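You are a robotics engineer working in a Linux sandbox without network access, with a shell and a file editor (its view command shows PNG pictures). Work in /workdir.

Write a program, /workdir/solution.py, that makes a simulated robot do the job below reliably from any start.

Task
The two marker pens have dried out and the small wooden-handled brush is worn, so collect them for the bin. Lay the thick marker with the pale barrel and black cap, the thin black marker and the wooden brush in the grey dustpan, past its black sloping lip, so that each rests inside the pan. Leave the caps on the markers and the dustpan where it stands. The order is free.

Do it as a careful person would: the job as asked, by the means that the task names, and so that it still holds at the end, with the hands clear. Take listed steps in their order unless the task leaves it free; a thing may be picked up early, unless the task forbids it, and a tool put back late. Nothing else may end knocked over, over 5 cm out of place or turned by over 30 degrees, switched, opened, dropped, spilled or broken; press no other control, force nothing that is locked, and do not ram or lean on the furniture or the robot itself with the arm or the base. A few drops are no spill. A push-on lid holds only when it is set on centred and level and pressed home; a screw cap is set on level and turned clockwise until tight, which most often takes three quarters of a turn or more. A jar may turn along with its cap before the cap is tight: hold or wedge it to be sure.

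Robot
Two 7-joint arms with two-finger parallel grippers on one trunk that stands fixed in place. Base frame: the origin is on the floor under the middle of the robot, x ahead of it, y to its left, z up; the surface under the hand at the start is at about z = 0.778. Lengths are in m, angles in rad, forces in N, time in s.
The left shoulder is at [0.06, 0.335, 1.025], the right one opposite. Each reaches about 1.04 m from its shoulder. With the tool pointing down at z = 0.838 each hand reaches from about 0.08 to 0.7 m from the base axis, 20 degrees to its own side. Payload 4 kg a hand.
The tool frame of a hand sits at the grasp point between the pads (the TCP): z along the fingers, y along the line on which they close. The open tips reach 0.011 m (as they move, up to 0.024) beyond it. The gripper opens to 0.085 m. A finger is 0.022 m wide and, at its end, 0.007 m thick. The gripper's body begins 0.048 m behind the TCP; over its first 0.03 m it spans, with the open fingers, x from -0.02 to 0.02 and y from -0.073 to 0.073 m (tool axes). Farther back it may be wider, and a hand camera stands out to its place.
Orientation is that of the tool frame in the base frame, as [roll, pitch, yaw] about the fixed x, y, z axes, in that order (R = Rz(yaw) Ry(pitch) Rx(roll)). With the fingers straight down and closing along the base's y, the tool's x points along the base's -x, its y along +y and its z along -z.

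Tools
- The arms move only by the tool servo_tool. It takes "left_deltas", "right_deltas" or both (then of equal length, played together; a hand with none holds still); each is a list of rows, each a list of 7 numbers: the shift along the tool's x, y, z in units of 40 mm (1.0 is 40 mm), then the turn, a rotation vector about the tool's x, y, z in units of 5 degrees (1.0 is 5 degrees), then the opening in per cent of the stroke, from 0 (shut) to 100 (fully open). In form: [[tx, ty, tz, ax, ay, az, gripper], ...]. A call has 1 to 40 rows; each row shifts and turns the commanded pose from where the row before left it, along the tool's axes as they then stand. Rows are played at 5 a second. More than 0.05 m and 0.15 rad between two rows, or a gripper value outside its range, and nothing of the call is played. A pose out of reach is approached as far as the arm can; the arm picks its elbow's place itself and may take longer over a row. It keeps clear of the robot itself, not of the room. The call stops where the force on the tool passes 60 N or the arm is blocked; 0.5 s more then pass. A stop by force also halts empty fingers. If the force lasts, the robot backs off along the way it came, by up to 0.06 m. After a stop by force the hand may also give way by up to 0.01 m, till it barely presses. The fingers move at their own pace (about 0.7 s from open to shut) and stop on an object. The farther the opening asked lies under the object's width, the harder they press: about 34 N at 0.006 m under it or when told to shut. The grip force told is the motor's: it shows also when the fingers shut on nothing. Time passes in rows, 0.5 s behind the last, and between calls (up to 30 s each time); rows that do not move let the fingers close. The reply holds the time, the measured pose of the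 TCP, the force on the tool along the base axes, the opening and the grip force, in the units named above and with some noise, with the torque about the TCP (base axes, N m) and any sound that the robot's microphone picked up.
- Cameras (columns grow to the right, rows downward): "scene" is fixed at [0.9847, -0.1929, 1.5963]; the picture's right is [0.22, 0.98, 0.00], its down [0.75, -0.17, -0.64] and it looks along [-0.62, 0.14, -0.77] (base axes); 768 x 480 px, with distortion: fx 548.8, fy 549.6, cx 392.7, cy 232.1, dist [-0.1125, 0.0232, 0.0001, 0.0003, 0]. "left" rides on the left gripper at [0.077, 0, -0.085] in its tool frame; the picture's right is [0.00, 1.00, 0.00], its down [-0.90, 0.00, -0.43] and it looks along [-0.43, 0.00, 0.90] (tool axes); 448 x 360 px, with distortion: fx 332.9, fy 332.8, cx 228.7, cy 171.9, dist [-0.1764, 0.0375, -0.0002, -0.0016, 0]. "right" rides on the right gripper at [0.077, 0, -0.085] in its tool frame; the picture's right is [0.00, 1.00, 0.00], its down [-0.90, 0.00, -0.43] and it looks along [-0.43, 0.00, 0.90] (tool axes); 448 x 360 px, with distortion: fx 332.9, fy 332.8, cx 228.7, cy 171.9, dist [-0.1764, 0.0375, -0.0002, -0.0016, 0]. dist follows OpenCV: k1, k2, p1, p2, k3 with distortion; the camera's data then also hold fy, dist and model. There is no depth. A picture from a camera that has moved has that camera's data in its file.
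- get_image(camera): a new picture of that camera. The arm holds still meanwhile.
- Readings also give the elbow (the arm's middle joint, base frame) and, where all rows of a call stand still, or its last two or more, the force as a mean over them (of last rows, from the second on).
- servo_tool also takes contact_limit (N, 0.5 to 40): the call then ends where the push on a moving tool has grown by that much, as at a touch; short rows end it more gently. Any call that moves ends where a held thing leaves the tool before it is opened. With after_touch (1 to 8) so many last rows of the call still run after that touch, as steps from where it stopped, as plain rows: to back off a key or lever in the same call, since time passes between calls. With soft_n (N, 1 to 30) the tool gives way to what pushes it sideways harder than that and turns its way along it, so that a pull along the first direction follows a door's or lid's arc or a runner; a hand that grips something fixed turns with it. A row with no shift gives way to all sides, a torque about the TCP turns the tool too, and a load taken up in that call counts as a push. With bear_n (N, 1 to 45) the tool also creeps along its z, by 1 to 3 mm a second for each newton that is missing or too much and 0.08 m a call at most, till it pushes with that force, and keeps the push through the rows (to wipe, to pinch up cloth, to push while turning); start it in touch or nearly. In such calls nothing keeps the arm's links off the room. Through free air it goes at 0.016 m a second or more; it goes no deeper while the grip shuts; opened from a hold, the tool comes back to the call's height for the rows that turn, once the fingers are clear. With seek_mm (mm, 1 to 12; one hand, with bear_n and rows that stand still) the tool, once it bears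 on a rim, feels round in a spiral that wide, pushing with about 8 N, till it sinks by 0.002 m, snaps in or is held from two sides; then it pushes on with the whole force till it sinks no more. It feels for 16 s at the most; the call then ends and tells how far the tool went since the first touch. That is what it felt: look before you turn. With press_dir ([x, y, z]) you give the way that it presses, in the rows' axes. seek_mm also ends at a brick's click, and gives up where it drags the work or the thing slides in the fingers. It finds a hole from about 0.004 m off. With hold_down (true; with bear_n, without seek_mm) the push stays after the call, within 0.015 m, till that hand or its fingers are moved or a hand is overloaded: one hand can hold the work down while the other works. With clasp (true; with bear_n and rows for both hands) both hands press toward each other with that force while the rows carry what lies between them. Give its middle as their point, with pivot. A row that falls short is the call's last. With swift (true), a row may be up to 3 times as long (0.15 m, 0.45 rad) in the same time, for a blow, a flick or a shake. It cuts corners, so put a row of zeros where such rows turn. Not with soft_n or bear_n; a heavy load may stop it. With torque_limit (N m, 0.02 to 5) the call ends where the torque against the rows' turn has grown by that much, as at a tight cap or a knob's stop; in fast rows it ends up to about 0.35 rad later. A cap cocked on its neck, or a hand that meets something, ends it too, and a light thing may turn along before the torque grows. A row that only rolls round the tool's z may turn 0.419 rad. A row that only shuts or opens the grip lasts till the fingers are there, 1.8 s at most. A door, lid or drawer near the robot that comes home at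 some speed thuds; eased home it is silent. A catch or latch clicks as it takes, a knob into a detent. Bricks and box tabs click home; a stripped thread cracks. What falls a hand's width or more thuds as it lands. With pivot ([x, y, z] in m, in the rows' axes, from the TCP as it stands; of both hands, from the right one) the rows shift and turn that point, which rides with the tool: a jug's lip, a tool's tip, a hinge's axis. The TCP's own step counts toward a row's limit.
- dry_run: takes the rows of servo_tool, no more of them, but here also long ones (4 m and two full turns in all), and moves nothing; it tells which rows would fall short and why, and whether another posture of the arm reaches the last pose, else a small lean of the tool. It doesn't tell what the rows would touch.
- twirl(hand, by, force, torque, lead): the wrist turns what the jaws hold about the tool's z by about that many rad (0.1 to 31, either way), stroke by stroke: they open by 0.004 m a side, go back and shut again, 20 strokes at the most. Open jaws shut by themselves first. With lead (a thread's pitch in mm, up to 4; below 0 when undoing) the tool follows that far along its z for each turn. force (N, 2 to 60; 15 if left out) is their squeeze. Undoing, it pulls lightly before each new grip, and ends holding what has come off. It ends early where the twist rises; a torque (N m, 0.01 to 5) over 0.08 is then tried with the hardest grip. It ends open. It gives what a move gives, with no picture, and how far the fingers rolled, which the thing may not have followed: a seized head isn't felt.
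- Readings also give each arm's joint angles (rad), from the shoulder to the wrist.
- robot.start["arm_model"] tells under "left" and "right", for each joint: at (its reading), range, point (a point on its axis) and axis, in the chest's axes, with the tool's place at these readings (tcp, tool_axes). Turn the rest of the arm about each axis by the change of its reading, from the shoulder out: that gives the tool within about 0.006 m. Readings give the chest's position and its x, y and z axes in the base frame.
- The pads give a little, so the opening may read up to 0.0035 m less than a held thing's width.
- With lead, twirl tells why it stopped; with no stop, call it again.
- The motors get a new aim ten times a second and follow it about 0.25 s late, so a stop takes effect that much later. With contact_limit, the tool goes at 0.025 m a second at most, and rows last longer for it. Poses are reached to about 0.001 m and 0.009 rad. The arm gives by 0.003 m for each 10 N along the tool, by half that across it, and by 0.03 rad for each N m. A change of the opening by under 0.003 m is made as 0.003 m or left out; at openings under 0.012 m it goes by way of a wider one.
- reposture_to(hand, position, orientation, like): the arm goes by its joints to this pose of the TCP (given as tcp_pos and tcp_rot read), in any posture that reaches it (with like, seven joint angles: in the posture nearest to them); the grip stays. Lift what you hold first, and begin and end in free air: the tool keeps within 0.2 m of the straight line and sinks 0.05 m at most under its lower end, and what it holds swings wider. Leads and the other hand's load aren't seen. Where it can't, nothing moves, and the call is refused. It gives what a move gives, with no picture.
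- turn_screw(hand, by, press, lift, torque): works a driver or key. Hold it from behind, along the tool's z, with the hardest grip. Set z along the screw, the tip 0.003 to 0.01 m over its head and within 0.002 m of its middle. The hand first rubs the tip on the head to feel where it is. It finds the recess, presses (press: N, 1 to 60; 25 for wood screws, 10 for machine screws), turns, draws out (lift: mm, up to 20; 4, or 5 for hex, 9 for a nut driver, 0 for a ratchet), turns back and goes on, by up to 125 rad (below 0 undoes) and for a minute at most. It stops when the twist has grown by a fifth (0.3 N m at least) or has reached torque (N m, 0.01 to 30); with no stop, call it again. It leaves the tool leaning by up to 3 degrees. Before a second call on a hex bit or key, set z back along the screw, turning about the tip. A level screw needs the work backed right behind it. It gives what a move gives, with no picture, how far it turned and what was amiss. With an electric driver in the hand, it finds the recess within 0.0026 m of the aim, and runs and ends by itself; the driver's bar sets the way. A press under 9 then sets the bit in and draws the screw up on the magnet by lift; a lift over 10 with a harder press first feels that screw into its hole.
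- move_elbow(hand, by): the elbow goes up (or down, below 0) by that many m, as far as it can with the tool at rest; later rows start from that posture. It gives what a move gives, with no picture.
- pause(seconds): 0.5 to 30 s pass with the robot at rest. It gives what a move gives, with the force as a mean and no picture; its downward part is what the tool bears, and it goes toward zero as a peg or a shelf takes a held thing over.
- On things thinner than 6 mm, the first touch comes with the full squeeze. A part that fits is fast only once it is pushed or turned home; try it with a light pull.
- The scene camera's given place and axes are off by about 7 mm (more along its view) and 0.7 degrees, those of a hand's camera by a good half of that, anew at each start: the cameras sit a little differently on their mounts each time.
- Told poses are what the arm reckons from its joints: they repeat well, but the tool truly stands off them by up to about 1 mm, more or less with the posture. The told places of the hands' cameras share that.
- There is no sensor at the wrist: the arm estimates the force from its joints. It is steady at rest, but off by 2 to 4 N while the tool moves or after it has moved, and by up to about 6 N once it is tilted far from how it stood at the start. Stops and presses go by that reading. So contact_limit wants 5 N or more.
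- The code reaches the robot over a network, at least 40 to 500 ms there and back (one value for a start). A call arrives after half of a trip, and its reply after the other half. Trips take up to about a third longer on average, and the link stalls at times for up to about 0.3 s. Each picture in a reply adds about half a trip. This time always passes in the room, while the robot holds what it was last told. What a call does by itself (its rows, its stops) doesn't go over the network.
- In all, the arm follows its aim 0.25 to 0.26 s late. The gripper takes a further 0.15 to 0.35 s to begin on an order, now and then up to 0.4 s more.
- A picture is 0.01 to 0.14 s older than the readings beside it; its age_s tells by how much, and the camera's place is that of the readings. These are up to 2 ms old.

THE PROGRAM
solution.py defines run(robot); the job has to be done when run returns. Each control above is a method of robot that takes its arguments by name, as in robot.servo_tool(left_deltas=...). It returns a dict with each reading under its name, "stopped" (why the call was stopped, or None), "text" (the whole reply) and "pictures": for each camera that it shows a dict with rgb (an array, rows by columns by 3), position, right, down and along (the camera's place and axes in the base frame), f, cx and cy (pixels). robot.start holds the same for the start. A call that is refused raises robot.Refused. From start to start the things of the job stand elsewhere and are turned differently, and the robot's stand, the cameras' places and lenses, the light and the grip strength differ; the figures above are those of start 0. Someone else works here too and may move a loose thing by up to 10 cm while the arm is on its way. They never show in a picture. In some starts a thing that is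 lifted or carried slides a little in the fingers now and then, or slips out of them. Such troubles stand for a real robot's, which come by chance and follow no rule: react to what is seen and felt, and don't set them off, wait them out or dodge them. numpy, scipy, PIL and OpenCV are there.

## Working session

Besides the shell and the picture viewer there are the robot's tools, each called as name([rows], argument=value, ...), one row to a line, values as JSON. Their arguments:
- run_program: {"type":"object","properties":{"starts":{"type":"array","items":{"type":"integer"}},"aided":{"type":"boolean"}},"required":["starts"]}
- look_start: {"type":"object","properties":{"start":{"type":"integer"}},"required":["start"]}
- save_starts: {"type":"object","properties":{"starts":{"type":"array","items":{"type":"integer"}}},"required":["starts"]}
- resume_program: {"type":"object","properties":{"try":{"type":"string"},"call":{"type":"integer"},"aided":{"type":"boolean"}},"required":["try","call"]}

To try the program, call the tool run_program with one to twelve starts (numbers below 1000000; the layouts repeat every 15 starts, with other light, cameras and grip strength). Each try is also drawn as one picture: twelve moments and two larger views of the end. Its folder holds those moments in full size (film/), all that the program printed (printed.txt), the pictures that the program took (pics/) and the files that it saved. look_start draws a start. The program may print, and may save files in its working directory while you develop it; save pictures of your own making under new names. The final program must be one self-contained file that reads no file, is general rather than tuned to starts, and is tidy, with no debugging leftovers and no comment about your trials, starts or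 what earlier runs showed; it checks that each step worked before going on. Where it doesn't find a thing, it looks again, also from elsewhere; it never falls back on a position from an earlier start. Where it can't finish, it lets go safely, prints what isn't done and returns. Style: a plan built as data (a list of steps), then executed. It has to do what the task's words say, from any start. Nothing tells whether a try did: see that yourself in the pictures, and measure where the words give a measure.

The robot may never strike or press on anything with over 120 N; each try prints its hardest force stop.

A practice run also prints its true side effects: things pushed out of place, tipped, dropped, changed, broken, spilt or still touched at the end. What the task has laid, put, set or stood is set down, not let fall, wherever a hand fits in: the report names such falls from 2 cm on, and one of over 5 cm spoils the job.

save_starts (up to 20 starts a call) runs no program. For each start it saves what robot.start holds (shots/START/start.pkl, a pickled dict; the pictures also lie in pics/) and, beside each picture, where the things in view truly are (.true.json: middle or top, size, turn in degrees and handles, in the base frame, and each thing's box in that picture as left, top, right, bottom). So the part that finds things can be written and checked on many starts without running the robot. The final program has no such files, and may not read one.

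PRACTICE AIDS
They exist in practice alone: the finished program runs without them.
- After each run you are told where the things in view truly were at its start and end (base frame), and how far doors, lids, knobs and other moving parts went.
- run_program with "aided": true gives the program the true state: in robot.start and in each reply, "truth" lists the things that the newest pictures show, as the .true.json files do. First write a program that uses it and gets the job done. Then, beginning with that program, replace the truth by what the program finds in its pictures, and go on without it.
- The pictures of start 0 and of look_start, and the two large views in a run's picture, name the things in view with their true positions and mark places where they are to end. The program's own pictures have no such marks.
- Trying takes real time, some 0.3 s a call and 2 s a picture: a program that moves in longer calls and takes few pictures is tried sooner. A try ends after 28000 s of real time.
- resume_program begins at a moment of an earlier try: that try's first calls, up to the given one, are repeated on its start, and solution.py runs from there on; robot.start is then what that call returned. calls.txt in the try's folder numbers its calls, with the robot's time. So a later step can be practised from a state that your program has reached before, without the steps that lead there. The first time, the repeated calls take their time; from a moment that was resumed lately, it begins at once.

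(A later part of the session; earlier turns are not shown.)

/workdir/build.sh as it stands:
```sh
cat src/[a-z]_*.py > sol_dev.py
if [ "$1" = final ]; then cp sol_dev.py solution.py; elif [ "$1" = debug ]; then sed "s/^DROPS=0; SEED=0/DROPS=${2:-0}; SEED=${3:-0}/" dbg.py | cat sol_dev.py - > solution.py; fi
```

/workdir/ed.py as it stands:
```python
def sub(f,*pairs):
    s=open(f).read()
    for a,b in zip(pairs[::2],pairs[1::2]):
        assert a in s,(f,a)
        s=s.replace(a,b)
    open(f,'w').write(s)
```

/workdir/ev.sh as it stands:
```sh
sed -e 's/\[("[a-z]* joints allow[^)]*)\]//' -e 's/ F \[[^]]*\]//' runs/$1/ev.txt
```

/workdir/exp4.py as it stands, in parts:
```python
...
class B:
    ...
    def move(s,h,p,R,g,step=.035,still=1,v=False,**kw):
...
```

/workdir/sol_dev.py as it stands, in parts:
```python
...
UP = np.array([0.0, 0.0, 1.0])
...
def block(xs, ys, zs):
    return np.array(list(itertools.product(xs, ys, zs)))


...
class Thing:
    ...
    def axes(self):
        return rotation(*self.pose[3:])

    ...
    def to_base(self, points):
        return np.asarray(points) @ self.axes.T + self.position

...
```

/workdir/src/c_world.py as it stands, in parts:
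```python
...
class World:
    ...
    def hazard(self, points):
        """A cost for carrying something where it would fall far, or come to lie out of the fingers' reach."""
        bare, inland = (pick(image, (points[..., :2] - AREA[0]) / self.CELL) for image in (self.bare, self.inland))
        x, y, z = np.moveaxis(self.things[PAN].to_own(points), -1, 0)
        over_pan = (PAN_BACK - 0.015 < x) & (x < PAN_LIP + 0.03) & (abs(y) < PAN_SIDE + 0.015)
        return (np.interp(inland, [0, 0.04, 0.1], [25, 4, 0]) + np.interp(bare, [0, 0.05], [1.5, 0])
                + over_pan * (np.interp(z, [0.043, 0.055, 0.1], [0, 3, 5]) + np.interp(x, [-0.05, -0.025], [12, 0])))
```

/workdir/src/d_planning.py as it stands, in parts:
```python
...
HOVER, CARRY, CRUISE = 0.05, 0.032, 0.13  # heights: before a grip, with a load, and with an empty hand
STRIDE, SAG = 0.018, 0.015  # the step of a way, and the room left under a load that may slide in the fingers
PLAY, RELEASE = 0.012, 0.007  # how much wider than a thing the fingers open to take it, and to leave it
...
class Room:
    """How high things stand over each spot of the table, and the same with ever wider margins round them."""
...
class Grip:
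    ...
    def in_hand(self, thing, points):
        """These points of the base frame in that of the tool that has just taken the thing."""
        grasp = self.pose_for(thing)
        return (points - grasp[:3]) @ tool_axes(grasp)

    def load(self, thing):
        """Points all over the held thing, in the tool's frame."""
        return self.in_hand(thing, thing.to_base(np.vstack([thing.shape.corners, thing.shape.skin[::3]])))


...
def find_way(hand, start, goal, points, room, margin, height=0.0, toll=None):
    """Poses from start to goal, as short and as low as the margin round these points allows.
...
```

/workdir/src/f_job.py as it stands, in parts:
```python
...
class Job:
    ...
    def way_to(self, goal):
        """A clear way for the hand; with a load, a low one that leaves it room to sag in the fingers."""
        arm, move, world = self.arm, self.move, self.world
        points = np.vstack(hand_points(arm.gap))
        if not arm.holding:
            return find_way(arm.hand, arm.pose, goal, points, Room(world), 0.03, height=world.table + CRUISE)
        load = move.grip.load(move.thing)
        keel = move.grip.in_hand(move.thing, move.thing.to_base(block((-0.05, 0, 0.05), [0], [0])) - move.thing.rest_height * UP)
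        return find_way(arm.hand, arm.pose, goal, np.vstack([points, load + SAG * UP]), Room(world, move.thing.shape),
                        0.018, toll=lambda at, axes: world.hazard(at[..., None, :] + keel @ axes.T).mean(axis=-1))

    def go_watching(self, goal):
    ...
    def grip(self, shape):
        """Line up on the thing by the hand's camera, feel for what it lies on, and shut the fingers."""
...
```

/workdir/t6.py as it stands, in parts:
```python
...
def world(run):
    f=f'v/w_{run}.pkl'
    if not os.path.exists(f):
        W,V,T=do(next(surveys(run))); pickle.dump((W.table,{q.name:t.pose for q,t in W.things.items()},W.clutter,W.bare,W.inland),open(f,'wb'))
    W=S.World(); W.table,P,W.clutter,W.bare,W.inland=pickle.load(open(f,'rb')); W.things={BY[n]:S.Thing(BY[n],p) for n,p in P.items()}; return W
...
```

```bash
cd /workdir && for r in runs/016_* runs/017_*; do echo == $r; sh ev.sh ${r#runs/} | grep "truly [a-z]\|  lies\|CONFIRM" | awk '/truly/{s=$0; sub(/^ *[0-9.]* *truly/,"",s); if(s!=l)printf "%s |", s; l=s} /CONFIRM/{n=$3} /lies/{s=$0; sub(/^ *[0-9.]* *lies/,"",s); printf " => %s %s\n", n, s}'; done | cut -c1-200; grep -l "left the tool" runs/0*/printed.txt | tr '\n' ' '
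```

```text
== runs/016_start120
 thick [ -36 -304    7] -91 p-1 | thick [ 33 -11  11] -97 p-0 | => thick  [-0.019  0.001  0.012] -90.0
 thin  [ -53 -394    5] -55 p-0 | thin  [28 -9  9] -88 p-0 | => thin  [0.013 0.    0.01 ] -90.0
 brush [ 67 -16  18] 90 p0 | => brush  [0.053 0.001 0.018] 90.0
== runs/016_start121
 thick [155 -50   7] -76 p-0 | thick [109 -22  12] -83 p2 | thin  [126  -2  18] 146 p-11 | thin  [ 73 -21  11] 119 p2 | => thin  [0.012 0.003 0.009] 90.0
 brush [152 -10  13] 89 p0 | brush [ 59 -17  18] 98 p0 | => brush  [ 0.053 -0.001  0.018] 90.0
 brush [51 -2 18] 90 p0 |== runs/016_start122
 thick [ 69 -40  13] -63 p-4 | thick [ 33 -31  11] -68 p-2 | => thick  [-0.018  0.001  0.012] -90.0
 thin  [ 228 -374    5] 31 p-1 | thin  [ 146 -109    5] -79 p-0 | => thin  [ 0.013 -0.001  0.01 ] -90.0
 brush [59 -3 18] -89 p0 | => brush  [0.053 0.    0.018] -90.0
== runs/016_start123
 thick [138 -53   7] 90 p-0 | thin  [180 -22   5] -65 p-0 | thin  [60  3  9] -74 p-0 | => thin  [ 0.012 -0.001  0.009] -89.0
 brush [50  1 18] -94 p0 | => brush  [ 0.054 -0.002  0.017] -91.0
 brush [52 -2 18] -91 p0 |== runs/016_start124
 thick [-208  100    7] 118 p-0 | thick [-109  137    7] 104 p-2 | => thick  [-0.015 -0.003  0.012] 91.0
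 thin  [-126   90    5] 121 p-1 | thin  [11 18  9] 89 p-0 | => thin  [0.014 0.015 0.01 ] 90.0
 brush [60 16 18] -89 p0 | => brush  [ 0.053 -0.015  0.018] -90.0
== runs/016_start125
 thick [158  49   7] 85 p-0 | thick [72 13 11] 90 p-0 | => thick  [-0.017 -0.002  0.012] 90.0
 thin  [94 64 12] -140 p1 | thin  [154  36   9] 163 p-3 | => thin  [ 0.015 -0.002  0.01 ] 91.0
 brush [ 76 101  18] -109 p0 | brush [130  70  15] -135 p10 | => brush  [0.053 0.001 0.018] -90.0
== runs/016_start126
 thick [ 59 -53  12] -68 p-0 | thick [ 39 -36  12] -75 p1 | => thick  [-0.019  0.002  0.012] -91.0
 thin  [ 252 -202    5] -24 p-0 | thin  [ 147 -123    8] -57 p2 | => thin  [ 0.013 -0.004  0.01 ] -91.0
 brush [121  -8  16] 66 p9 | brush [131  -6  16] 89 p7 | => brush  [ 0.053 -0.001  0.017] 90.0
== runs/016_start127
 thick [-296  162    7] -156 p-0 | thick [-132  103    7] -110 p-0 | => thick  [-0.019 -0.001  0.012] 90.0
 thin  [-169   94    5] -119 p-0 | thin  [50  7  9] -89 p-0 | => thin  [0.015 0.    0.01 ] -90.0
 brush [15  1 24] -96 p49 | thin  [31  2  9] -72 p-0 | brush [16  1 18] -96 p0 | => brush  [ 0.052 -0.     0.018] -86.0
 thin  [22  0  9] -84 p-0 |== runs/017_start128
 thick [ -84 -235    8] -81 p-1 | thick [ 75 -52  14] -57 p-3 | thin  [-197 -402   27] -49 p-1 | thin  [ -76 -228    5] -49 p-0 | => thin  [ 0.015 -0.015  0.01 ] -90.0
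 brush [-32  -1  17] 83 p180 | brush [ 3 -8 24] 53 p171 | => brush  [ 0.059 -0.016  0.017] -89.0
 brush [ 60 -14  18] -90 p180 |== runs/017_start129
 thick [ 162 -145    7] -69 p-0 | thick [151 -71   7] -105 p-1 | => thick  [-0.017  0.001  0.012] -90.0
 thin  [ 267 -257   27] 8 p-1 | thin  [ 166 -122    5] -70 p-2 | => thin  [0.014 0.    0.01 ] -90.0
 brush [ 74 -22  18] 100 p0 | => brush  [ 0.053 -0.001  0.018] 90.0
== runs/017_start130
 thick [ 2  1 11] 90 p-0 | => thick  [-0.017 -0.     0.012] 91.0
 thin  [115  60   9] -110 p-2 | thin  [75 34 11] -105 p1 | => thin  [ 0.014 -0.     0.01 ] -89.0
 brush [158 118  15] -88 p84 | brush [136  40  16] -102 p92 | brush [56 10 19] -76 p83 | => brush  [ 0.052 -0.     0.02 ] -90.0
== runs/017_start131
 thick [ 244 -146    7] -4 p-0 | thick [ 40 -44  11] -69 p-2 | => thick  [-0.018 -0.001  0.012] -90.0
 thin  [135 -29   5] 92 p-0 | thin  [-4  3  9] 90 p-0 | brush [66 -8 18] 91 p0 | => brush  [0.053 0.    0.018] 90.0
 thin  [-4  3  9] 90 p-0 |== runs/017_start132
 thick [-271  118    7] 162 p-1 | thick [106  69  12] -142 p-7 | => thick  [-0.015  0.001  0.012] -90.0
 thin  [-220   78    5] 154 p-0 | thin  [-121   78    5] 119 p-0 | => thin  [ 0.02 -0.    0.01] 91.0
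 brush [-123   66   39] 138 p90 | brush [-18 167  14] 168 p180 | => brush  [0.061 0.014 0.017] -90.0
== runs/017_start133
 thick [ 69 -15  12] 79 p-1 | thin  [ 417 -245    5] 46 p-2 | thin  [138 -72   7] -68 p-0 | => thin  [ 0.011 -0.     0.01 ] -90.0
 brush [308 -12  14] -111 p0 | brush [320 -23  14] -132 p0 | => brush  [0.227 0.009 0.014] -118.0
 thick [ 69 -15  12] 79 p-1 | => brush  [ 0.31  -0.008  0.014] -118.0
 thick [ 198 -100    8] 61 p1 | => brush  [0.052 0.001 0.018] -90.0
 => thick  [-0.02  -0.     0.012] 89.0
== runs/017_start134
 thick [-123   59   34] 135 p21 | thick [-33   1  11] 91 p-0 | => thick  [-0.019 -0.001  0.012] 90.0
 thin  [-306  199    5] -161 p-2 | thin  [-220   82    5] 138 p-0 | => thin  [0.012 0.001 0.01 ] 90.0
 brush [159  92  15] -70 p84 | brush [165  51  15] -104 p84 | => brush  [ 0.053 -0.001  0.019] -90.0
runs/009_start104/printed.txt runs/009_start108/printed.txt runs/009_start109/printed.txt runs/010_start109/printed.txt runs/011_start105/printed.txt runs/011_start107/printed.txt runs/011_start108/printed.txt runs/011_start109/printed.txt runs/012_start107/printed.txt runs/012_start109/printed.txt runs/016_start120/printed.txt runs/017_start130/printed.txt 
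```

```bash
cd /workdir && cat > solution.py <<'EOF'
import numpy as np
from scipy.spatial.transform import Rotation
def run(robot):
    R=Rotation.from_euler('xyz',robot.start['right_tcp_rot']).as_matrix()
    def go(d,n,g=0,**k):
        r=robot.servo_tool(right_deltas=[[*map(float,np.array(d)@R/.04/n),0,0,0,g]]*n,**k); print(r['right_tcp_pos'],r['right_grip_width'],(r['stopped'] or '')[:20])
    go([0,0,.032],6)
    go(np.array([0.19,-0.98,0])*.04,3)
    go([0,0,-.042],28,contact_limit=6)
    go([0,0,0],4,26)
    go([0,0,.15],12,26)
EOF
```

```text
(no output)
```

resume_program(try="017_start134", call=79, aided=true)

```text
start 134: the program ran to its end; ended at 203 s after 5 calls; force stops 0; side effects: marker thick was dropped, not set down; thick marker was let fall 7 cm into its place; picture: runs/019_start134/film.png
truly, at the start (base frame, m): thick marker middle [0.695, 0.12, 0.785], turned 8.0 degrees; dustpan top [0.466, -0.241, 0.783], turned -79.0 degrees; thin marker middle [0.693, 0.199, 0.783], turned -122.0 degrees; suede brush middle [0.489, 0.081, 0.792], turned -155.0 degrees; flask cap middle [0.688, 0.336, 0.982], turned -89.0 degrees; bottle cap middle [0.706, 0.242, 0.95], turned -89.0 degrees; mobile phone middle [0.537, 0.209, 0.783], turned -73.0 degrees; vacuum flask middle [0.688, 0.336, 0.875], turned -89.0 degrees; drinking bottle middle [0.706, 0.242, 0.864], turned -89.0 degrees; thin marker cap middle [0.65, 0.226, 0.785], turned -122.0 degrees; earbud case lid middle [0.643, 0.15, 0.796], turned to -0.0 degrees (shut 0.0, open 105.0); dustpan middle [0.458, -0.204, 0.81], turned -79.0 degrees; earbud case middle [0.643, 0.15, 0.784], turned -89.0 degrees; thick marker cap middle [0.688, 0.169, 0.787],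 turned 8.0 degrees; peanut middle [0.787, 0.286, 0.784], turned 50.0 degrees; peanut middle [0.788, 0.225, 0.784], turned -59.0 degrees
truly, at the end (base frame, m): thick marker middle [0.464, -0.249, 0.789], turned 102.0 degrees; dustpan top [0.466, -0.241, 0.783], turned -79.0 degrees; thin marker middle [0.693, 0.199, 0.783], turned -122.0 degrees; suede brush middle [0.489, 0.081, 0.792], turned -155.0 degrees; dustpan middle [0.458, -0.204, 0.81], turned -79.0 degrees; thick marker cap middle [0.512, -0.237, 0.789], turned 102.0 degrees; tie cord middle [0.687, -0.5, 0.771]; top boot upper from the left pile of two middle [0.535, -0.614, 0.853]; bottom boot upper from the left pile of two middle [0.536, -0.614, 0.844]; single boot upper from beside the row middle [0.764, -0.049, 0.831]; innermost boot upper from the row middle [0.863, -0.366, 0.822]; second boot upper from the row middle [0.873, -0.366, 0.834]; third boot upper from the row middle [0.885, -0.366, 0.845]
truly, parts that move: earbud case lid turns from 0 (shut) to 105 (open) degrees: -0 at the start, -0 to -0 on the way, -0 at the end
[0.4556, -0.214, 0.84] 0.0144 
[0.4629, -0.2531, 0.8394] 0.0144 
[0.4634, -0.2526, 0.8088] 0.0144 stopped in row 22 (r
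[0.4634, -0.2525, 0.8088] 0.0227 
[0.4633, -0.2524, 0.9584] 0.0227
```

```bash
cd /workdir && sed -i 's/0\])\*.04,3/0])*.065,4/' solution.py && grep -n "0.19" solution.py
```

```text
8:    go(np.array([0.19,-0.98,0])*.065,4)
```

resume_program(try="017_start134", call=79, aided=true)

```text
start 134: the program ran to its end; ended at 203 s after 5 calls; force stops 0; side effects: none; picture: runs/020_start134/film.png
truly, at the start (base frame, m): thick marker middle [0.695, 0.12, 0.785], turned 8.0 degrees; dustpan top [0.466, -0.241, 0.783], turned -79.0 degrees; thin marker middle [0.693, 0.199, 0.783], turned -122.0 degrees; suede brush middle [0.489, 0.081, 0.792], turned -155.0 degrees; flask cap middle [0.688, 0.336, 0.982], turned -89.0 degrees; bottle cap middle [0.706, 0.242, 0.95], turned -89.0 degrees; mobile phone middle [0.537, 0.209, 0.783], turned -73.0 degrees; vacuum flask middle [0.688, 0.336, 0.875], turned -89.0 degrees; drinking bottle middle [0.706, 0.242, 0.864], turned -89.0 degrees; thin marker cap middle [0.65, 0.226, 0.785], turned -122.0 degrees; earbud case lid middle [0.643, 0.15, 0.796], turned to -0.0 degrees (shut 0.0, open 105.0); dustpan middle [0.458, -0.204, 0.81], turned -79.0 degrees; earbud case middle [0.643, 0.15, 0.784], turned -89.0 degrees; thick marker cap middle [0.688, 0.169, 0.787], turned 8.0 degrees; peanut middle [0.787, 0.286, 0.784], turned 50.0 degrees; peanut middle [0.788, 0.225, 0.784], turned -59.0 degrees
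truly, at the end (base frame, m): thick marker middle [0.468, -0.273, 0.789], turned 102.0 degrees; dustpan top [0.466, -0.241, 0.783], turned -79.0 degrees; thin marker middle [0.693, 0.199, 0.783], turned -122.0 degrees; suede brush middle [0.489, 0.081, 0.792], turned -155.0 degrees; dustpan middle [0.458, -0.204, 0.81], turned -79.0 degrees; thick marker cap middle [0.517, -0.261, 0.789], turned 102.0 degrees; tie cord middle [0.687, -0.5, 0.771]; top boot upper from the left pile of two middle [0.535, -0.614, 0.853]; bottom boot upper from the left pile of two middle [0.536, -0.614, 0.844]; single boot upper from beside the row middle [0.764, -0.049, 0.831]; innermost boot upper from the row middle [0.863, -0.366, 0.822]; second boot upper from the row middle [0.873, -0.366, 0.834]; third boot upper from the row middle [0.885, -0.366, 0.845]; fourth boot upper from the row middle [0.899, -0.367, 0.857]
truly, parts that move: earbud case lid turns from 0 (shut) to 105 (open) degrees: -0 at the start, -0 to -0 on the way, -0 at the end
[0.4556, -0.214, 0.84] 0.0144 
[0.4679, -0.2767, 0.8397] 0.0144 
[0.4681, -0.2767, 0.809] 0.0144 stopped in row 24 (r
[0.4682, -0.2766, 0.809] 0.0227 
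[0.4685, -0.2765, 0.9585] 0.0227
```

```bash
cd /workdir && cat t6.py ed.py; sh build.sh; time python t6.py 2>&1 | tail -50 | cut -c1-200
```

```text
from sv import *
from multiprocessing import Pool
import os
def world(run):
    f=f'v/w_{run}.pkl'
    if not os.path.exists(f):
        W,V,T=do(next(surveys(run))); pickle.dump((W.table,{q.name:t.pose for q,t in W.things.items()},W.clutter,W.bare,W.inland),open(f,'wb'))
    W=S.World(); W.table,P,W.clutter,W.bare,W.inland=pickle.load(open(f,'rb')); W.things={BY[n]:S.Thing(BY[n],p) for n,p in P.items()}; return W
def one(run):
    cv2.setNumThreads(1); W=world(run); R=S.Room(W); H=R.roofs[0].reshape(R.size)
    inl=cv2.resize(W.inland.T,H.shape[::-1]); im=np.where(H>0,200-np.clip((H-W.table)*2000,0,200),np.where(inl>0,255,120)).astype('u1'); im=cv2.cvtColor(im,cv2.COLOR_GRAY2BGR); o=run
    px=lambda p:tuple(int(v) for v in ((p[:2]-S.AREA[0])/.002)[::-1])
    for q,col in zip(S.WANTED,((0,0,255),(255,0,0),(0,160,0))):
        t0=time.process_time(); m=S.choose_move(W.things[q],W,[]); _,pl=S.best_place(m.hand,m.grip,m.thing,m.places(m.thing,W),S.Room(W,q)); t1=time.process_time()
        class A: hand=m.hand; gap=m.grip.width; holding=True; pose=S.wound(m.hand,S.raised(m.grip.pose_for(m.thing),S.CARRY))
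        class J: arm=A; move=m; world=W
        way=S.Job.way_to(J,S.raised(m.grip.pose_for(pl),S.CARRY)); C=[m.grip.carried(m.thing,p) for p in way]; z=np.array([c.pose[2]-c.rest_height-W.table for c in C]); ov=[W.floor_under(c.position)>W.table for c in C]
        o+=' | %s %s n%d h%.0f/%.0f t%.1f+%.1f'%(m.hand[0],m.places.__name__[-3:],len(way),1000*z.max(),1000*z[ov].max(),t1-t0,time.process_time()-t1)
        for a,b in zip(C,C[1:]): cv2.line(im,px(a.position),px(b.position),col,2)
        for c in C[::3]: cv2.line(im,*[px(p) for p in c.to_base([[-.07,0,0],[.07,0,0]])],col,1)
        W.things[q]=pl
    im=im[10:330,60:530].copy(); cv2.putText(im,run,(0,15),0,.5,(0,0,0)); return o,cv2.resize(im,None,fx=.8,fy=.8,interpolation=cv2.INTER_AREA)
if __name__=='__main__':
    R=Pool(2).map(one,'011_start105 011_start106 011_start107 011_start108 011_start109 009_start110 009_start111 011_start112 011_start113 011_start102 009_start103 009_start104'.split(),1)
    for r in R: print(r[0])
    cv2.imwrite('v/a.png',np.vstack([np.hstack([r[1] for r in R[i:i+4]]) for i in range(0,12,4)]))
def sub(f,*pairs):
    s=open(f).read()
    for a,b in zip(pairs[::2],pairs[1::2]):
        assert a in s,(f,a)
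        s=s.replace(a,b)
    open(f,'w').write(s)
011_start105 | r pan n31 h53/45 t3.3+0.1 | l pan n30 h53/45 t1.1+0.3 | r pan n23 h48/46 t1.1+0.1
011_start106 | l pan n22 h40/39 t0.9+0.3 | l pan n26 h48/42 t0.5+0.2 | l pan n31 h38/38 t0.8+0.3
011_start107 | l pan n23 h50/44 t0.9+0.2 | l pan n30 h50/47 t0.5+0.3 | l pan n13 h44/44 t0.7+0.1
011_start108 | l pan n23 h50/40 t0.7+0.2 | l pan n30 h59/40 t0.5+0.4 | l pan n12 h35/35 t0.7+0.1
011_start109 | l pan n24 h81/79 t0.8+0.3 | l pan n29 h79/79 t0.5+0.5 | r pan n39 h36/36 t3.1+0.2
009_start110 | l pan n27 h51/51 t0.9+0.1 | l pan n26 h71/50 t0.5+0.3 | l pan n23 h45/45 t0.8+0.3
009_start111 | l pan n22 h50/46 t0.8+0.3 | l pan n26 h52/38 t0.5+0.2 | l pan n20 h35/35 t0.8+0.2
011_start112 | l pan n23 h83/83 t1.0+0.3 | l pan n41 h77/56 t0.5+0.2 | r pan n38 h121/44 t2.4+0.1
011_start113 | l pan n25 h79/74 t0.9+0.1 | l pan n31 h80/80 t0.5+0.2 | l pan n18 h72/70 t0.7+0.1
011_start102 | r pan n45 h61/47 t1.7+0.3 | l pan n31 h83/79 t0.6+0.4 | r pan n42 h74/41 t2.9+0.2
009_start103 | l pan n23 h50/36 t1.0+0.3 | l pan n30 h49/35 t0.6+0.4 | l pan n17 h35/35 t0.7+0.1
009_start104 | l pan n23 h80/79 t0.9+0.3 | l pan n28 h79/79 t0.5+0.4 | r pan n36 h105/35 t3.1+0.1
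real	0m26.261s
user	0m47.905s
sys	0m0.841s
```

```bash
cd /workdir && for r in runs/009_* runs/011_* runs/012_* runs/016_* runs/017_*; do sh ev.sh ${r#runs/} | awk -v r=$r '/GRIP/{n=$3; f=0} /held/&&/pitch/{s=$0; gsub(/[][]/," ",s); split(s,a," "); if(!f){x=a[3];z=a[5];p=a[7];f=1} else { if((a[3]-x)^2+(a[5]-z)^2>9 || (a[7]-p)^2>9) print r,n,"dx",a[3]-x,"dz",a[5]-z,"dpitch",a[7]-p; x=a[3];z=a[5];p=a[7]}}'; done
```

```text
runs/009_start102 thick dx 3 dz 32 dpitch 0
runs/009_start102 thick dx -200 dz 37 dpitch 0
runs/009_start103 brush dx -4 dz 15 dpitch 10
runs/009_start104 thin dx -33 dz 40 dpitch 1
runs/009_start108 thin dx -31 dz 34 dpitch 3
runs/009_start109 thin dx 20 dz 25 dpitch 1
runs/009_start109 thin dx 125 dz 307 dpitch -1
runs/009_start110 thin dx 3 dz -1 dpitch 0
runs/011_start105 brush dx 9 dz 61 dpitch 8
runs/011_start105 brush dx -70 dz 262 dpitch -8
runs/011_start105 brush dx 1 dz 34 dpitch 3
runs/011_start105 brush dx 251 dz 292 dpitch -3
runs/011_start107 thick dx -19 dz 47 dpitch 4
runs/011_start107 brush dx 0 dz 4 dpitch -1
runs/011_start108 thick dx -23 dz 34 dpitch 3
runs/011_start108 thin dx -27 dz 31 dpitch 0
runs/011_start108 brush dx -1 dz 10 dpitch 0
runs/011_start109 thin dx -2 dz 56 dpitch 0
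runs/012_start105 brush dx 0 dz 5 dpitch 5
runs/012_start107 brush dx 50 dz 50 dpitch 75
runs/012_start107 brush dx 165 dz 289 dpitch 0
runs/012_start107 brush dx 12 dz 29 dpitch 3
runs/012_start107 brush dx 263 dz 302 dpitch 0
runs/012_start107 brush dx 1 dz -3 dpitch 0
runs/012_start109 thin dx -22 dz 81 dpitch -1
runs/012_start109 brush dx 0 dz 6 dpitch 3
runs/012_start109 brush dx 22 dz 28 dpitch -3
runs/012_start109 brush dx -342 dz 239 dpitch 0
runs/012_start109 brush dx -1 dz 4 dpitch 0
runs/016_start120 thin dx -36 dz 22 dpitch 2
runs/016_start120 thin dx 66 dz 302 dpitch 0
runs/016_start125 brush dx 0 dz -1 dpitch -5
runs/016_start127 brush dx 1 dz 11 dpitch 1
runs/017_start130 brush dx -2 dz 18 dpitch 1
runs/017_start130 brush dx -14 dz 27 dpitch -7
runs/017_start130 brush dx 192 dz 315 dpitch 0
runs/017_start133 brush dx 0 dz 8 dpitch 1
runs/017_start133 brush dx -1 dz 3 dpitch 0
```

```bash
cd /workdir && cp -r src src_bak3 && python - <<'EOF'
from ed import sub
sub('src/f_job.py','''        load = move.grip.load(move.thing)
        keel = move.grip.in_hand(move.thing, move.thing.to_base(block((-0.05, 0, 0.05), [0], [0])) - move.thing.rest_height * UP)
        return find_way(arm.hand, arm.pose, goal, np.vstack([points, load + SAG * UP]), Room(world, move.thing.shape),
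                        0.018, toll=lambda at, axes: world.hazard(at[..., None, :] + keel @ axes.T).mean(axis=-1))
''','''        thing, sag = move.thing, move.thing.rest_height * UP
        points = np.vstack([points, move.grip.load(thing) + sag])
        keel = move.grip.in_hand(thing, thing.to_base(block((-0.05, 0, 0.05), [0], [0])) - sag)
        return find_way(arm.hand, arm.pose, goal, points, Room(world, thing.shape), 0.018,
                        toll=lambda at, axes: world.hazard(at[..., None, :] + keel @ axes.T).mean(axis=-1))
''')
sub('src/d_planning.py','''STRIDE, SAG = 0.018, 0.015  # the step of a way, and the room left under a load that may slide in the fingers''','''STRIDE = 0.018  # the step of a way''')
sub('src/c_world.py','np.interp(z, [0.043, 0.055, 0.1], [0, 3, 5])','np.interp(z, [0.04, 0.05, 0.1], [0, 10, 16])')
EOF
sh build.sh; python t6.py 2>&1 | tail -12 | cut -c1-200
```

```text
011_start105 | r pan n31 h46/40 t3.5+0.1 | l pan n30 h44/39 t1.2+0.3 | r pan n23 h47/41 t1.2+0.1
011_start106 | l pan n20 h43/35 t0.9+0.3 | l pan n24 h45/38 t0.5+0.2 | l pan n31 h37/37 t0.8+0.3
011_start107 | l pan n23 h43/39 t1.0+0.2 | l pan n29 h42/38 t0.5+0.3 | l pan n13 h38/38 t0.7+0.1
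011_start108 | l pan n22 h43/39 t0.8+0.3 | l pan n29 h59/35 t0.5+0.4 | l pan n12 h35/35 t0.7+0.1
011_start109 | l pan n24 h74/73 t0.9+0.3 | l pan n29 h72/70 t0.6+0.5 | r pan n39 h35/35 t3.2+0.2
009_start110 | l pan n27 h45/45 t0.9+0.1 | l pan n34 h46/38 t0.5+0.3 | l pan n23 h44/44 t0.8+0.3
009_start111 | l pan n22 h43/40 t0.9+0.3 | l pan n26 h45/36 t0.5+0.2 | l pan n20 h35/35 t0.8+0.3
011_start112 | l pan n23 h76/76 t1.0+0.3 | l pan n41 h69/48 t0.5+0.2 | r pan n38 h120/43 t2.5+0.1
011_start113 | l pan n24 h74/74 t0.9+0.1 | l pan n31 h71/71 t0.5+0.2 | l pan n18 h71/69 t0.8+0.1
011_start102 | r pan n45 h50/40 t1.8+0.3 | l pan n30 h72/70 t0.6+0.5 | r pan n39 h70/40 t3.0+0.2
009_start103 | l pan n22 h43/39 t1.0+0.3 | l pan n28 h41/35 t0.6+0.4 | l pan n17 h35/35 t0.8+0.1
009_start104 | l pan n23 h73/72 t0.9+0.3 | l pan n26 h70/70 t0.6+0.4 | r pan n36 h104/35 t3.2+0.1
```

View /workdir/v/a.png

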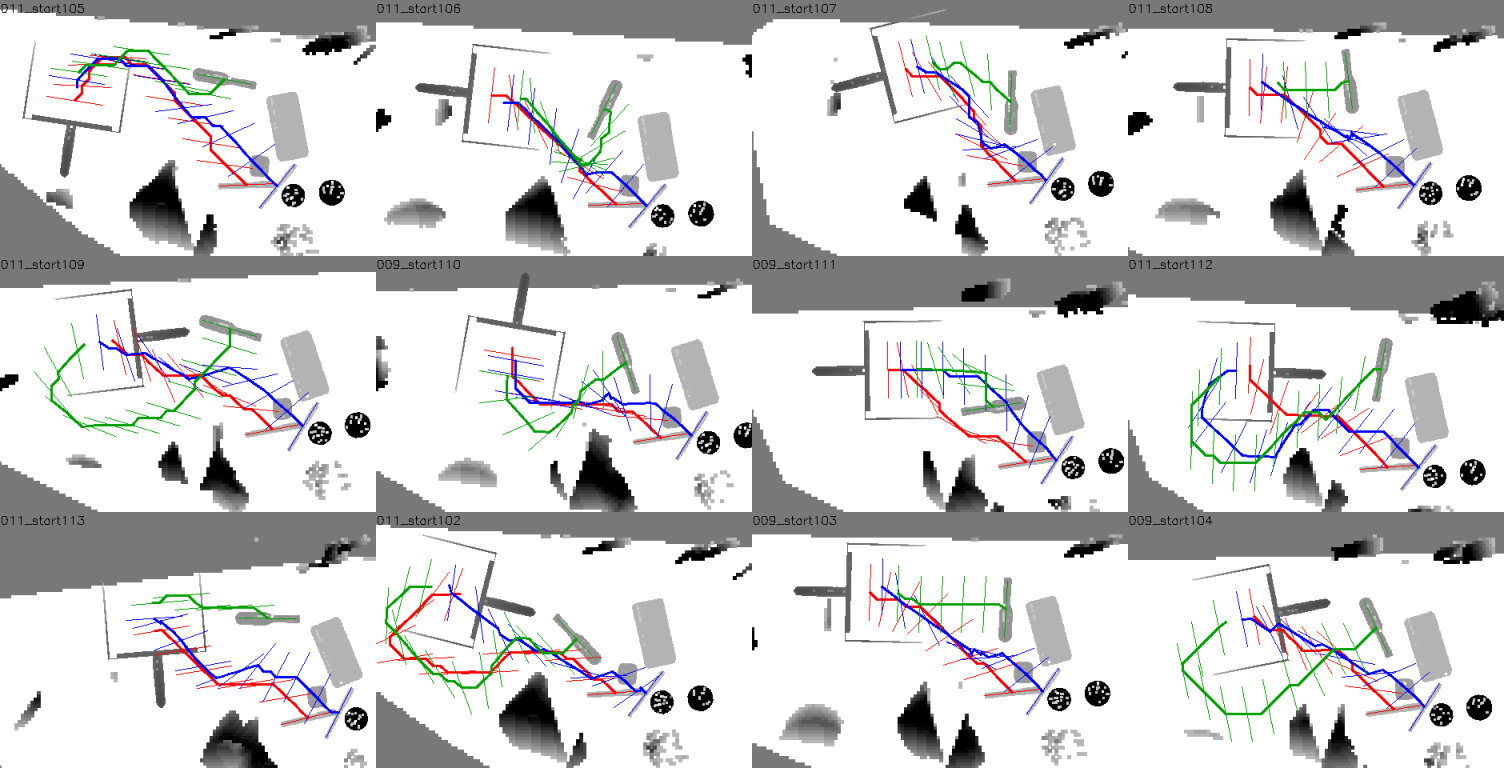

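```bash
cd /workdir && for r in 009_start102 009_start104 009_start108 009_start109 011_start105 011_start107 011_start108 011_start109 012_start107 012_start109 016_start120 017_start130; do echo == $r; sh ev.sh $r | awk '/held .*height/{h=$NF} /left the tool/&&/servo/{printf "%s slip at z %s (last height %s) step %s; ", $1,$7,h,st; w=1} /^ *[0-9.]* [A-Z_]+ .*call/{st=$2 " " $3} /MOVED|truly [a-z]/{if(w&&w<3){printf "%s; ", substr($0,8,95); w++}} /found/{if(w)print ""; w=0}'; done | cut -c1-260
```

```text
== 009_start102
== 009_start104
89.4 slip at z 0.8483] (last height 36) step CARRY thin; 
== 009_start108
95.4 slip at z 0.8503] (last height 39) step CARRY thin; 
== 009_start109
111.2 slip at z 0.8476] (last height 37) step CARRY thin; 
175.8 slip at z 0.8438] (last height 5) step CARRY thick;    MOVED thin marker [ 0.499  0.069  0.822 -3.857 -0.039] [ 0.494 -0.003  0.79  -3.7   -0.   ]; 
== 011_start105
164.0 slip at z 0.8737] (last height 47) step CARRY brush; 
492.7 slip at z 0.8491] (last height 47) step CARRY brush; 
== 011_start107
61.5 slip at z 0.8555] (last height 59) step CARRY thick; 
== 011_start108
53.6 slip at z 0.8504] (last height 41) step CARRY thick;    MOVED thick marker [ 0.47  -0.084  0.798  0.332  0.041] [ 0.465 -0.07   0.795  0.14  -0.   ]; 
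162.4 slip at z 0.8559] (last height 50) step CARRY thin; 
== 011_start109
121.1 slip at z 0.8731] (last height 55) step CARRY thin;    MOVED thick marker [ 0.41  -0.257  0.796  0.105 -0.02 ] [ 0.409 -0.26   0.796 -0.087 -0.02 ]; 
== 012_start107
152.8 slip at z 0.8491] (last height 46) step CARRY brush; 
220.0 slip at z 0.8412] (last height 51) step CARRY brush; 
== 012_start109
117.4 slip at z 0.8915] (last height 39) step CARRY thin; 
268.4 slip at z 0.8454] (last height 49) step CARRY brush; 
== 016_start120
250.2 slip at z 0.8457] (last height 37) step CARRY thin;   truly thin  [ -53 -394    5] -55 p-0; 
== 017_start130
494.7 slip at z 0.8385] (last height 49) step CARRY brush;   truly brush [56 10 19] -76 p83; 
```

```bash
cd /workdir && sh ev.sh 012_start109 | awk '$1>=108 && $1<=215' | grep "held\|left the\|lies\|found\|MOVED\|GRIP\| move \|SET_DOWN" | sed -e 's/ q \[[^]]*\]//' | cut -c1-170; sh ev.sh 012_start109 | awk '$1>=170 && $1<=215' | grep "stopped" | cut -c1-70; grep -n " 117\.[0-9] s\| 12[0-9]\.[0-9] s" runs/012_start109/calls.txt;  sh ev.sh 011_start109 | awk '$1>=118 && $1<=215' | grep "stopped\|lies" | cut -c1-70;
```

```text
 110.3       held [-48.  -1.  33.] pitch -1 height 39
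 114.3       held [-47.  -1.  33.] pitch -1 height 39
 117.4      servo l 14 [0.4055, -0.2129, 0.8915] g 0.0 31.1 stopped in row 7 (left hand): the held thing left the tool; the commanded pose is now the measured o 
 117.4       held [-69.  74. 114.] pitch -2 height 5
 117.4   TROUBLE carry stopped in row 7 (left hand): the held thing left the tool; the commanded pose is now the measured one
 146.8   found dustp/e1.0 bottl/e0.9 flask/e0.5 phone/e1.0 earbu/e0.8 brush/e0.8 thin /e3.8 thick/e1.6 table 0.7851 0.785
 170.5   move left places_in_pan along 0.034 w 0.0120 [ 0. 12.  0.] clear [30.0, 24.0]
 170.5 GRIP thin marker call 66
 184.4       held [32. -0. 29.] pitch -2 height 5
 186.8       held [32. -0. 29.] pitch -2 height 37
 191.6       held [33. -1. 29.] pitch -2 height 85
 196.6       held [32.  0. 29.] pitch -1 height 40
 196.6 SET_DOWN thin marker call 78
 204.2       held [33.  0. 29.] pitch -1 height 9
 209.0   lies [0.015 0.    0.01 ] -90.0
 180.8      servo l 21 [0.4767, -0.0805, 0.8103] g 0.0235 0.0 q [0.3, 
 204.2      servo l 28 [0.3761, -0.2929, 0.8155] g 0.0112 39.0 q [1.2,
49:49 117.4 s servo_tool
50:50 125.3 s servo_tool
51:51 127.0 s servo_tool
52:52 129.8 s servo_tool
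 121.1      servo l 13 [0.3749, -0.2713, 0.8731] g 0.0 31.2 q [0.9, 1.
 121.1   TROUBLE carry stopped in row 10 (left hand): the held thing l
```

```bash
cd /workdir && grep -n " 121\.[0-9] s" runs/011_start109/calls.txt; printf 'def run(robot):\n    robot.pause(seconds=1)\n' > solution.py
```

```text
51:51 121.1 s servo_tool
```

resume_program(try="011_start109", call=51, aided=true)

```text
start 109: the program ran to its end; ended at 123 s after 1 calls; force stops 0; side effects: marker thin was dropped, not set down; thin marker was let fall 7 cm into its place; picture: runs/021_start109/film.png
truly, at the start (base frame, m): thick marker middle [0.635, 0.137, 0.792], turned 10.0 degrees; dustpan top [0.413, -0.273, 0.79], turned -83.0 degrees; thin marker middle [0.63, 0.215, 0.79], turned -120.0 degrees; suede brush middle [0.382, 0.036, 0.799], turned -107.0 degrees; flask cap middle [0.622, 0.353, 0.989], turned -87.0 degrees; bottle cap middle [0.643, 0.259, 0.957], turned -87.0 degrees; vacuum flask middle [0.622, 0.353, 0.882], turned -87.0 degrees; drinking bottle middle [0.643, 0.259, 0.871], turned -87.0 degrees; mobile phone middle [0.474, 0.222, 0.79], turned -71.0 degrees; thin marker cap middle [0.587, 0.241, 0.792], turned -120.0 degrees; earbud case lid middle [0.582, 0.166, 0.803], turned to -0.0 degrees (shut 0.0, open 105.0); dustpan middle [0.409, -0.235, 0.817], turned -83.0 degrees; earbud case middle [0.582, 0.165, 0.791], turned -87.0 degrees; thick marker cap middle [0.626, 0.185, 0.794], turned 10.0 degrees; peanut middle [0.722, 0.305, 0.791], turned 52.0 degrees; peanut middle [0.725, 0.244, 0.791], turned -57.0 degrees
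truly, at the end (base frame, m): thick marker middle [0.404, -0.26, 0.796], turned -95.0 degrees; dustpan top [0.413, -0.273, 0.79], turned -83.0 degrees; thin marker middle [0.426, -0.215, 0.793], turned 82.0 degrees; suede brush middle [0.382, 0.036, 0.799], turned -107.0 degrees; dustpan middle [0.409, -0.235, 0.817], turned -83.0 degrees; thick marker cap middle [0.454, -0.263, 0.797], turned -95.0 degrees; thin marker cap middle [0.476, -0.223, 0.795], turned 82.0 degrees; top boot upper from the left pile of two middle [0.496, -0.602, 0.86]; bottom boot upper from the left pile of two middle [0.497, -0.602, 0.851]; tie cord middle [0.644, -0.483, 0.778]; leather offcut middle [0.381, -0.739, 0.786], turned -97.0 degrees; leather offcut middle [0.432, -0.718, 0.786], turned -97.0 degrees; top boot upper from the right pile of two middle [0.535, -0.796, 0.86]; bottom boot upper from the right pile of two middle [0.536, -0.796, 0.851]; single boot upper from beside the row middle [0.709, -0.03, 0.838]; innermost boot upper from the row middle [0.817, -0.344, 0.829]
truly, parts that move: earbud case lid turns from 0 (shut) to 105 (open) degrees: -0 at the start, -0 to -0 on the way, -0 at the end
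```

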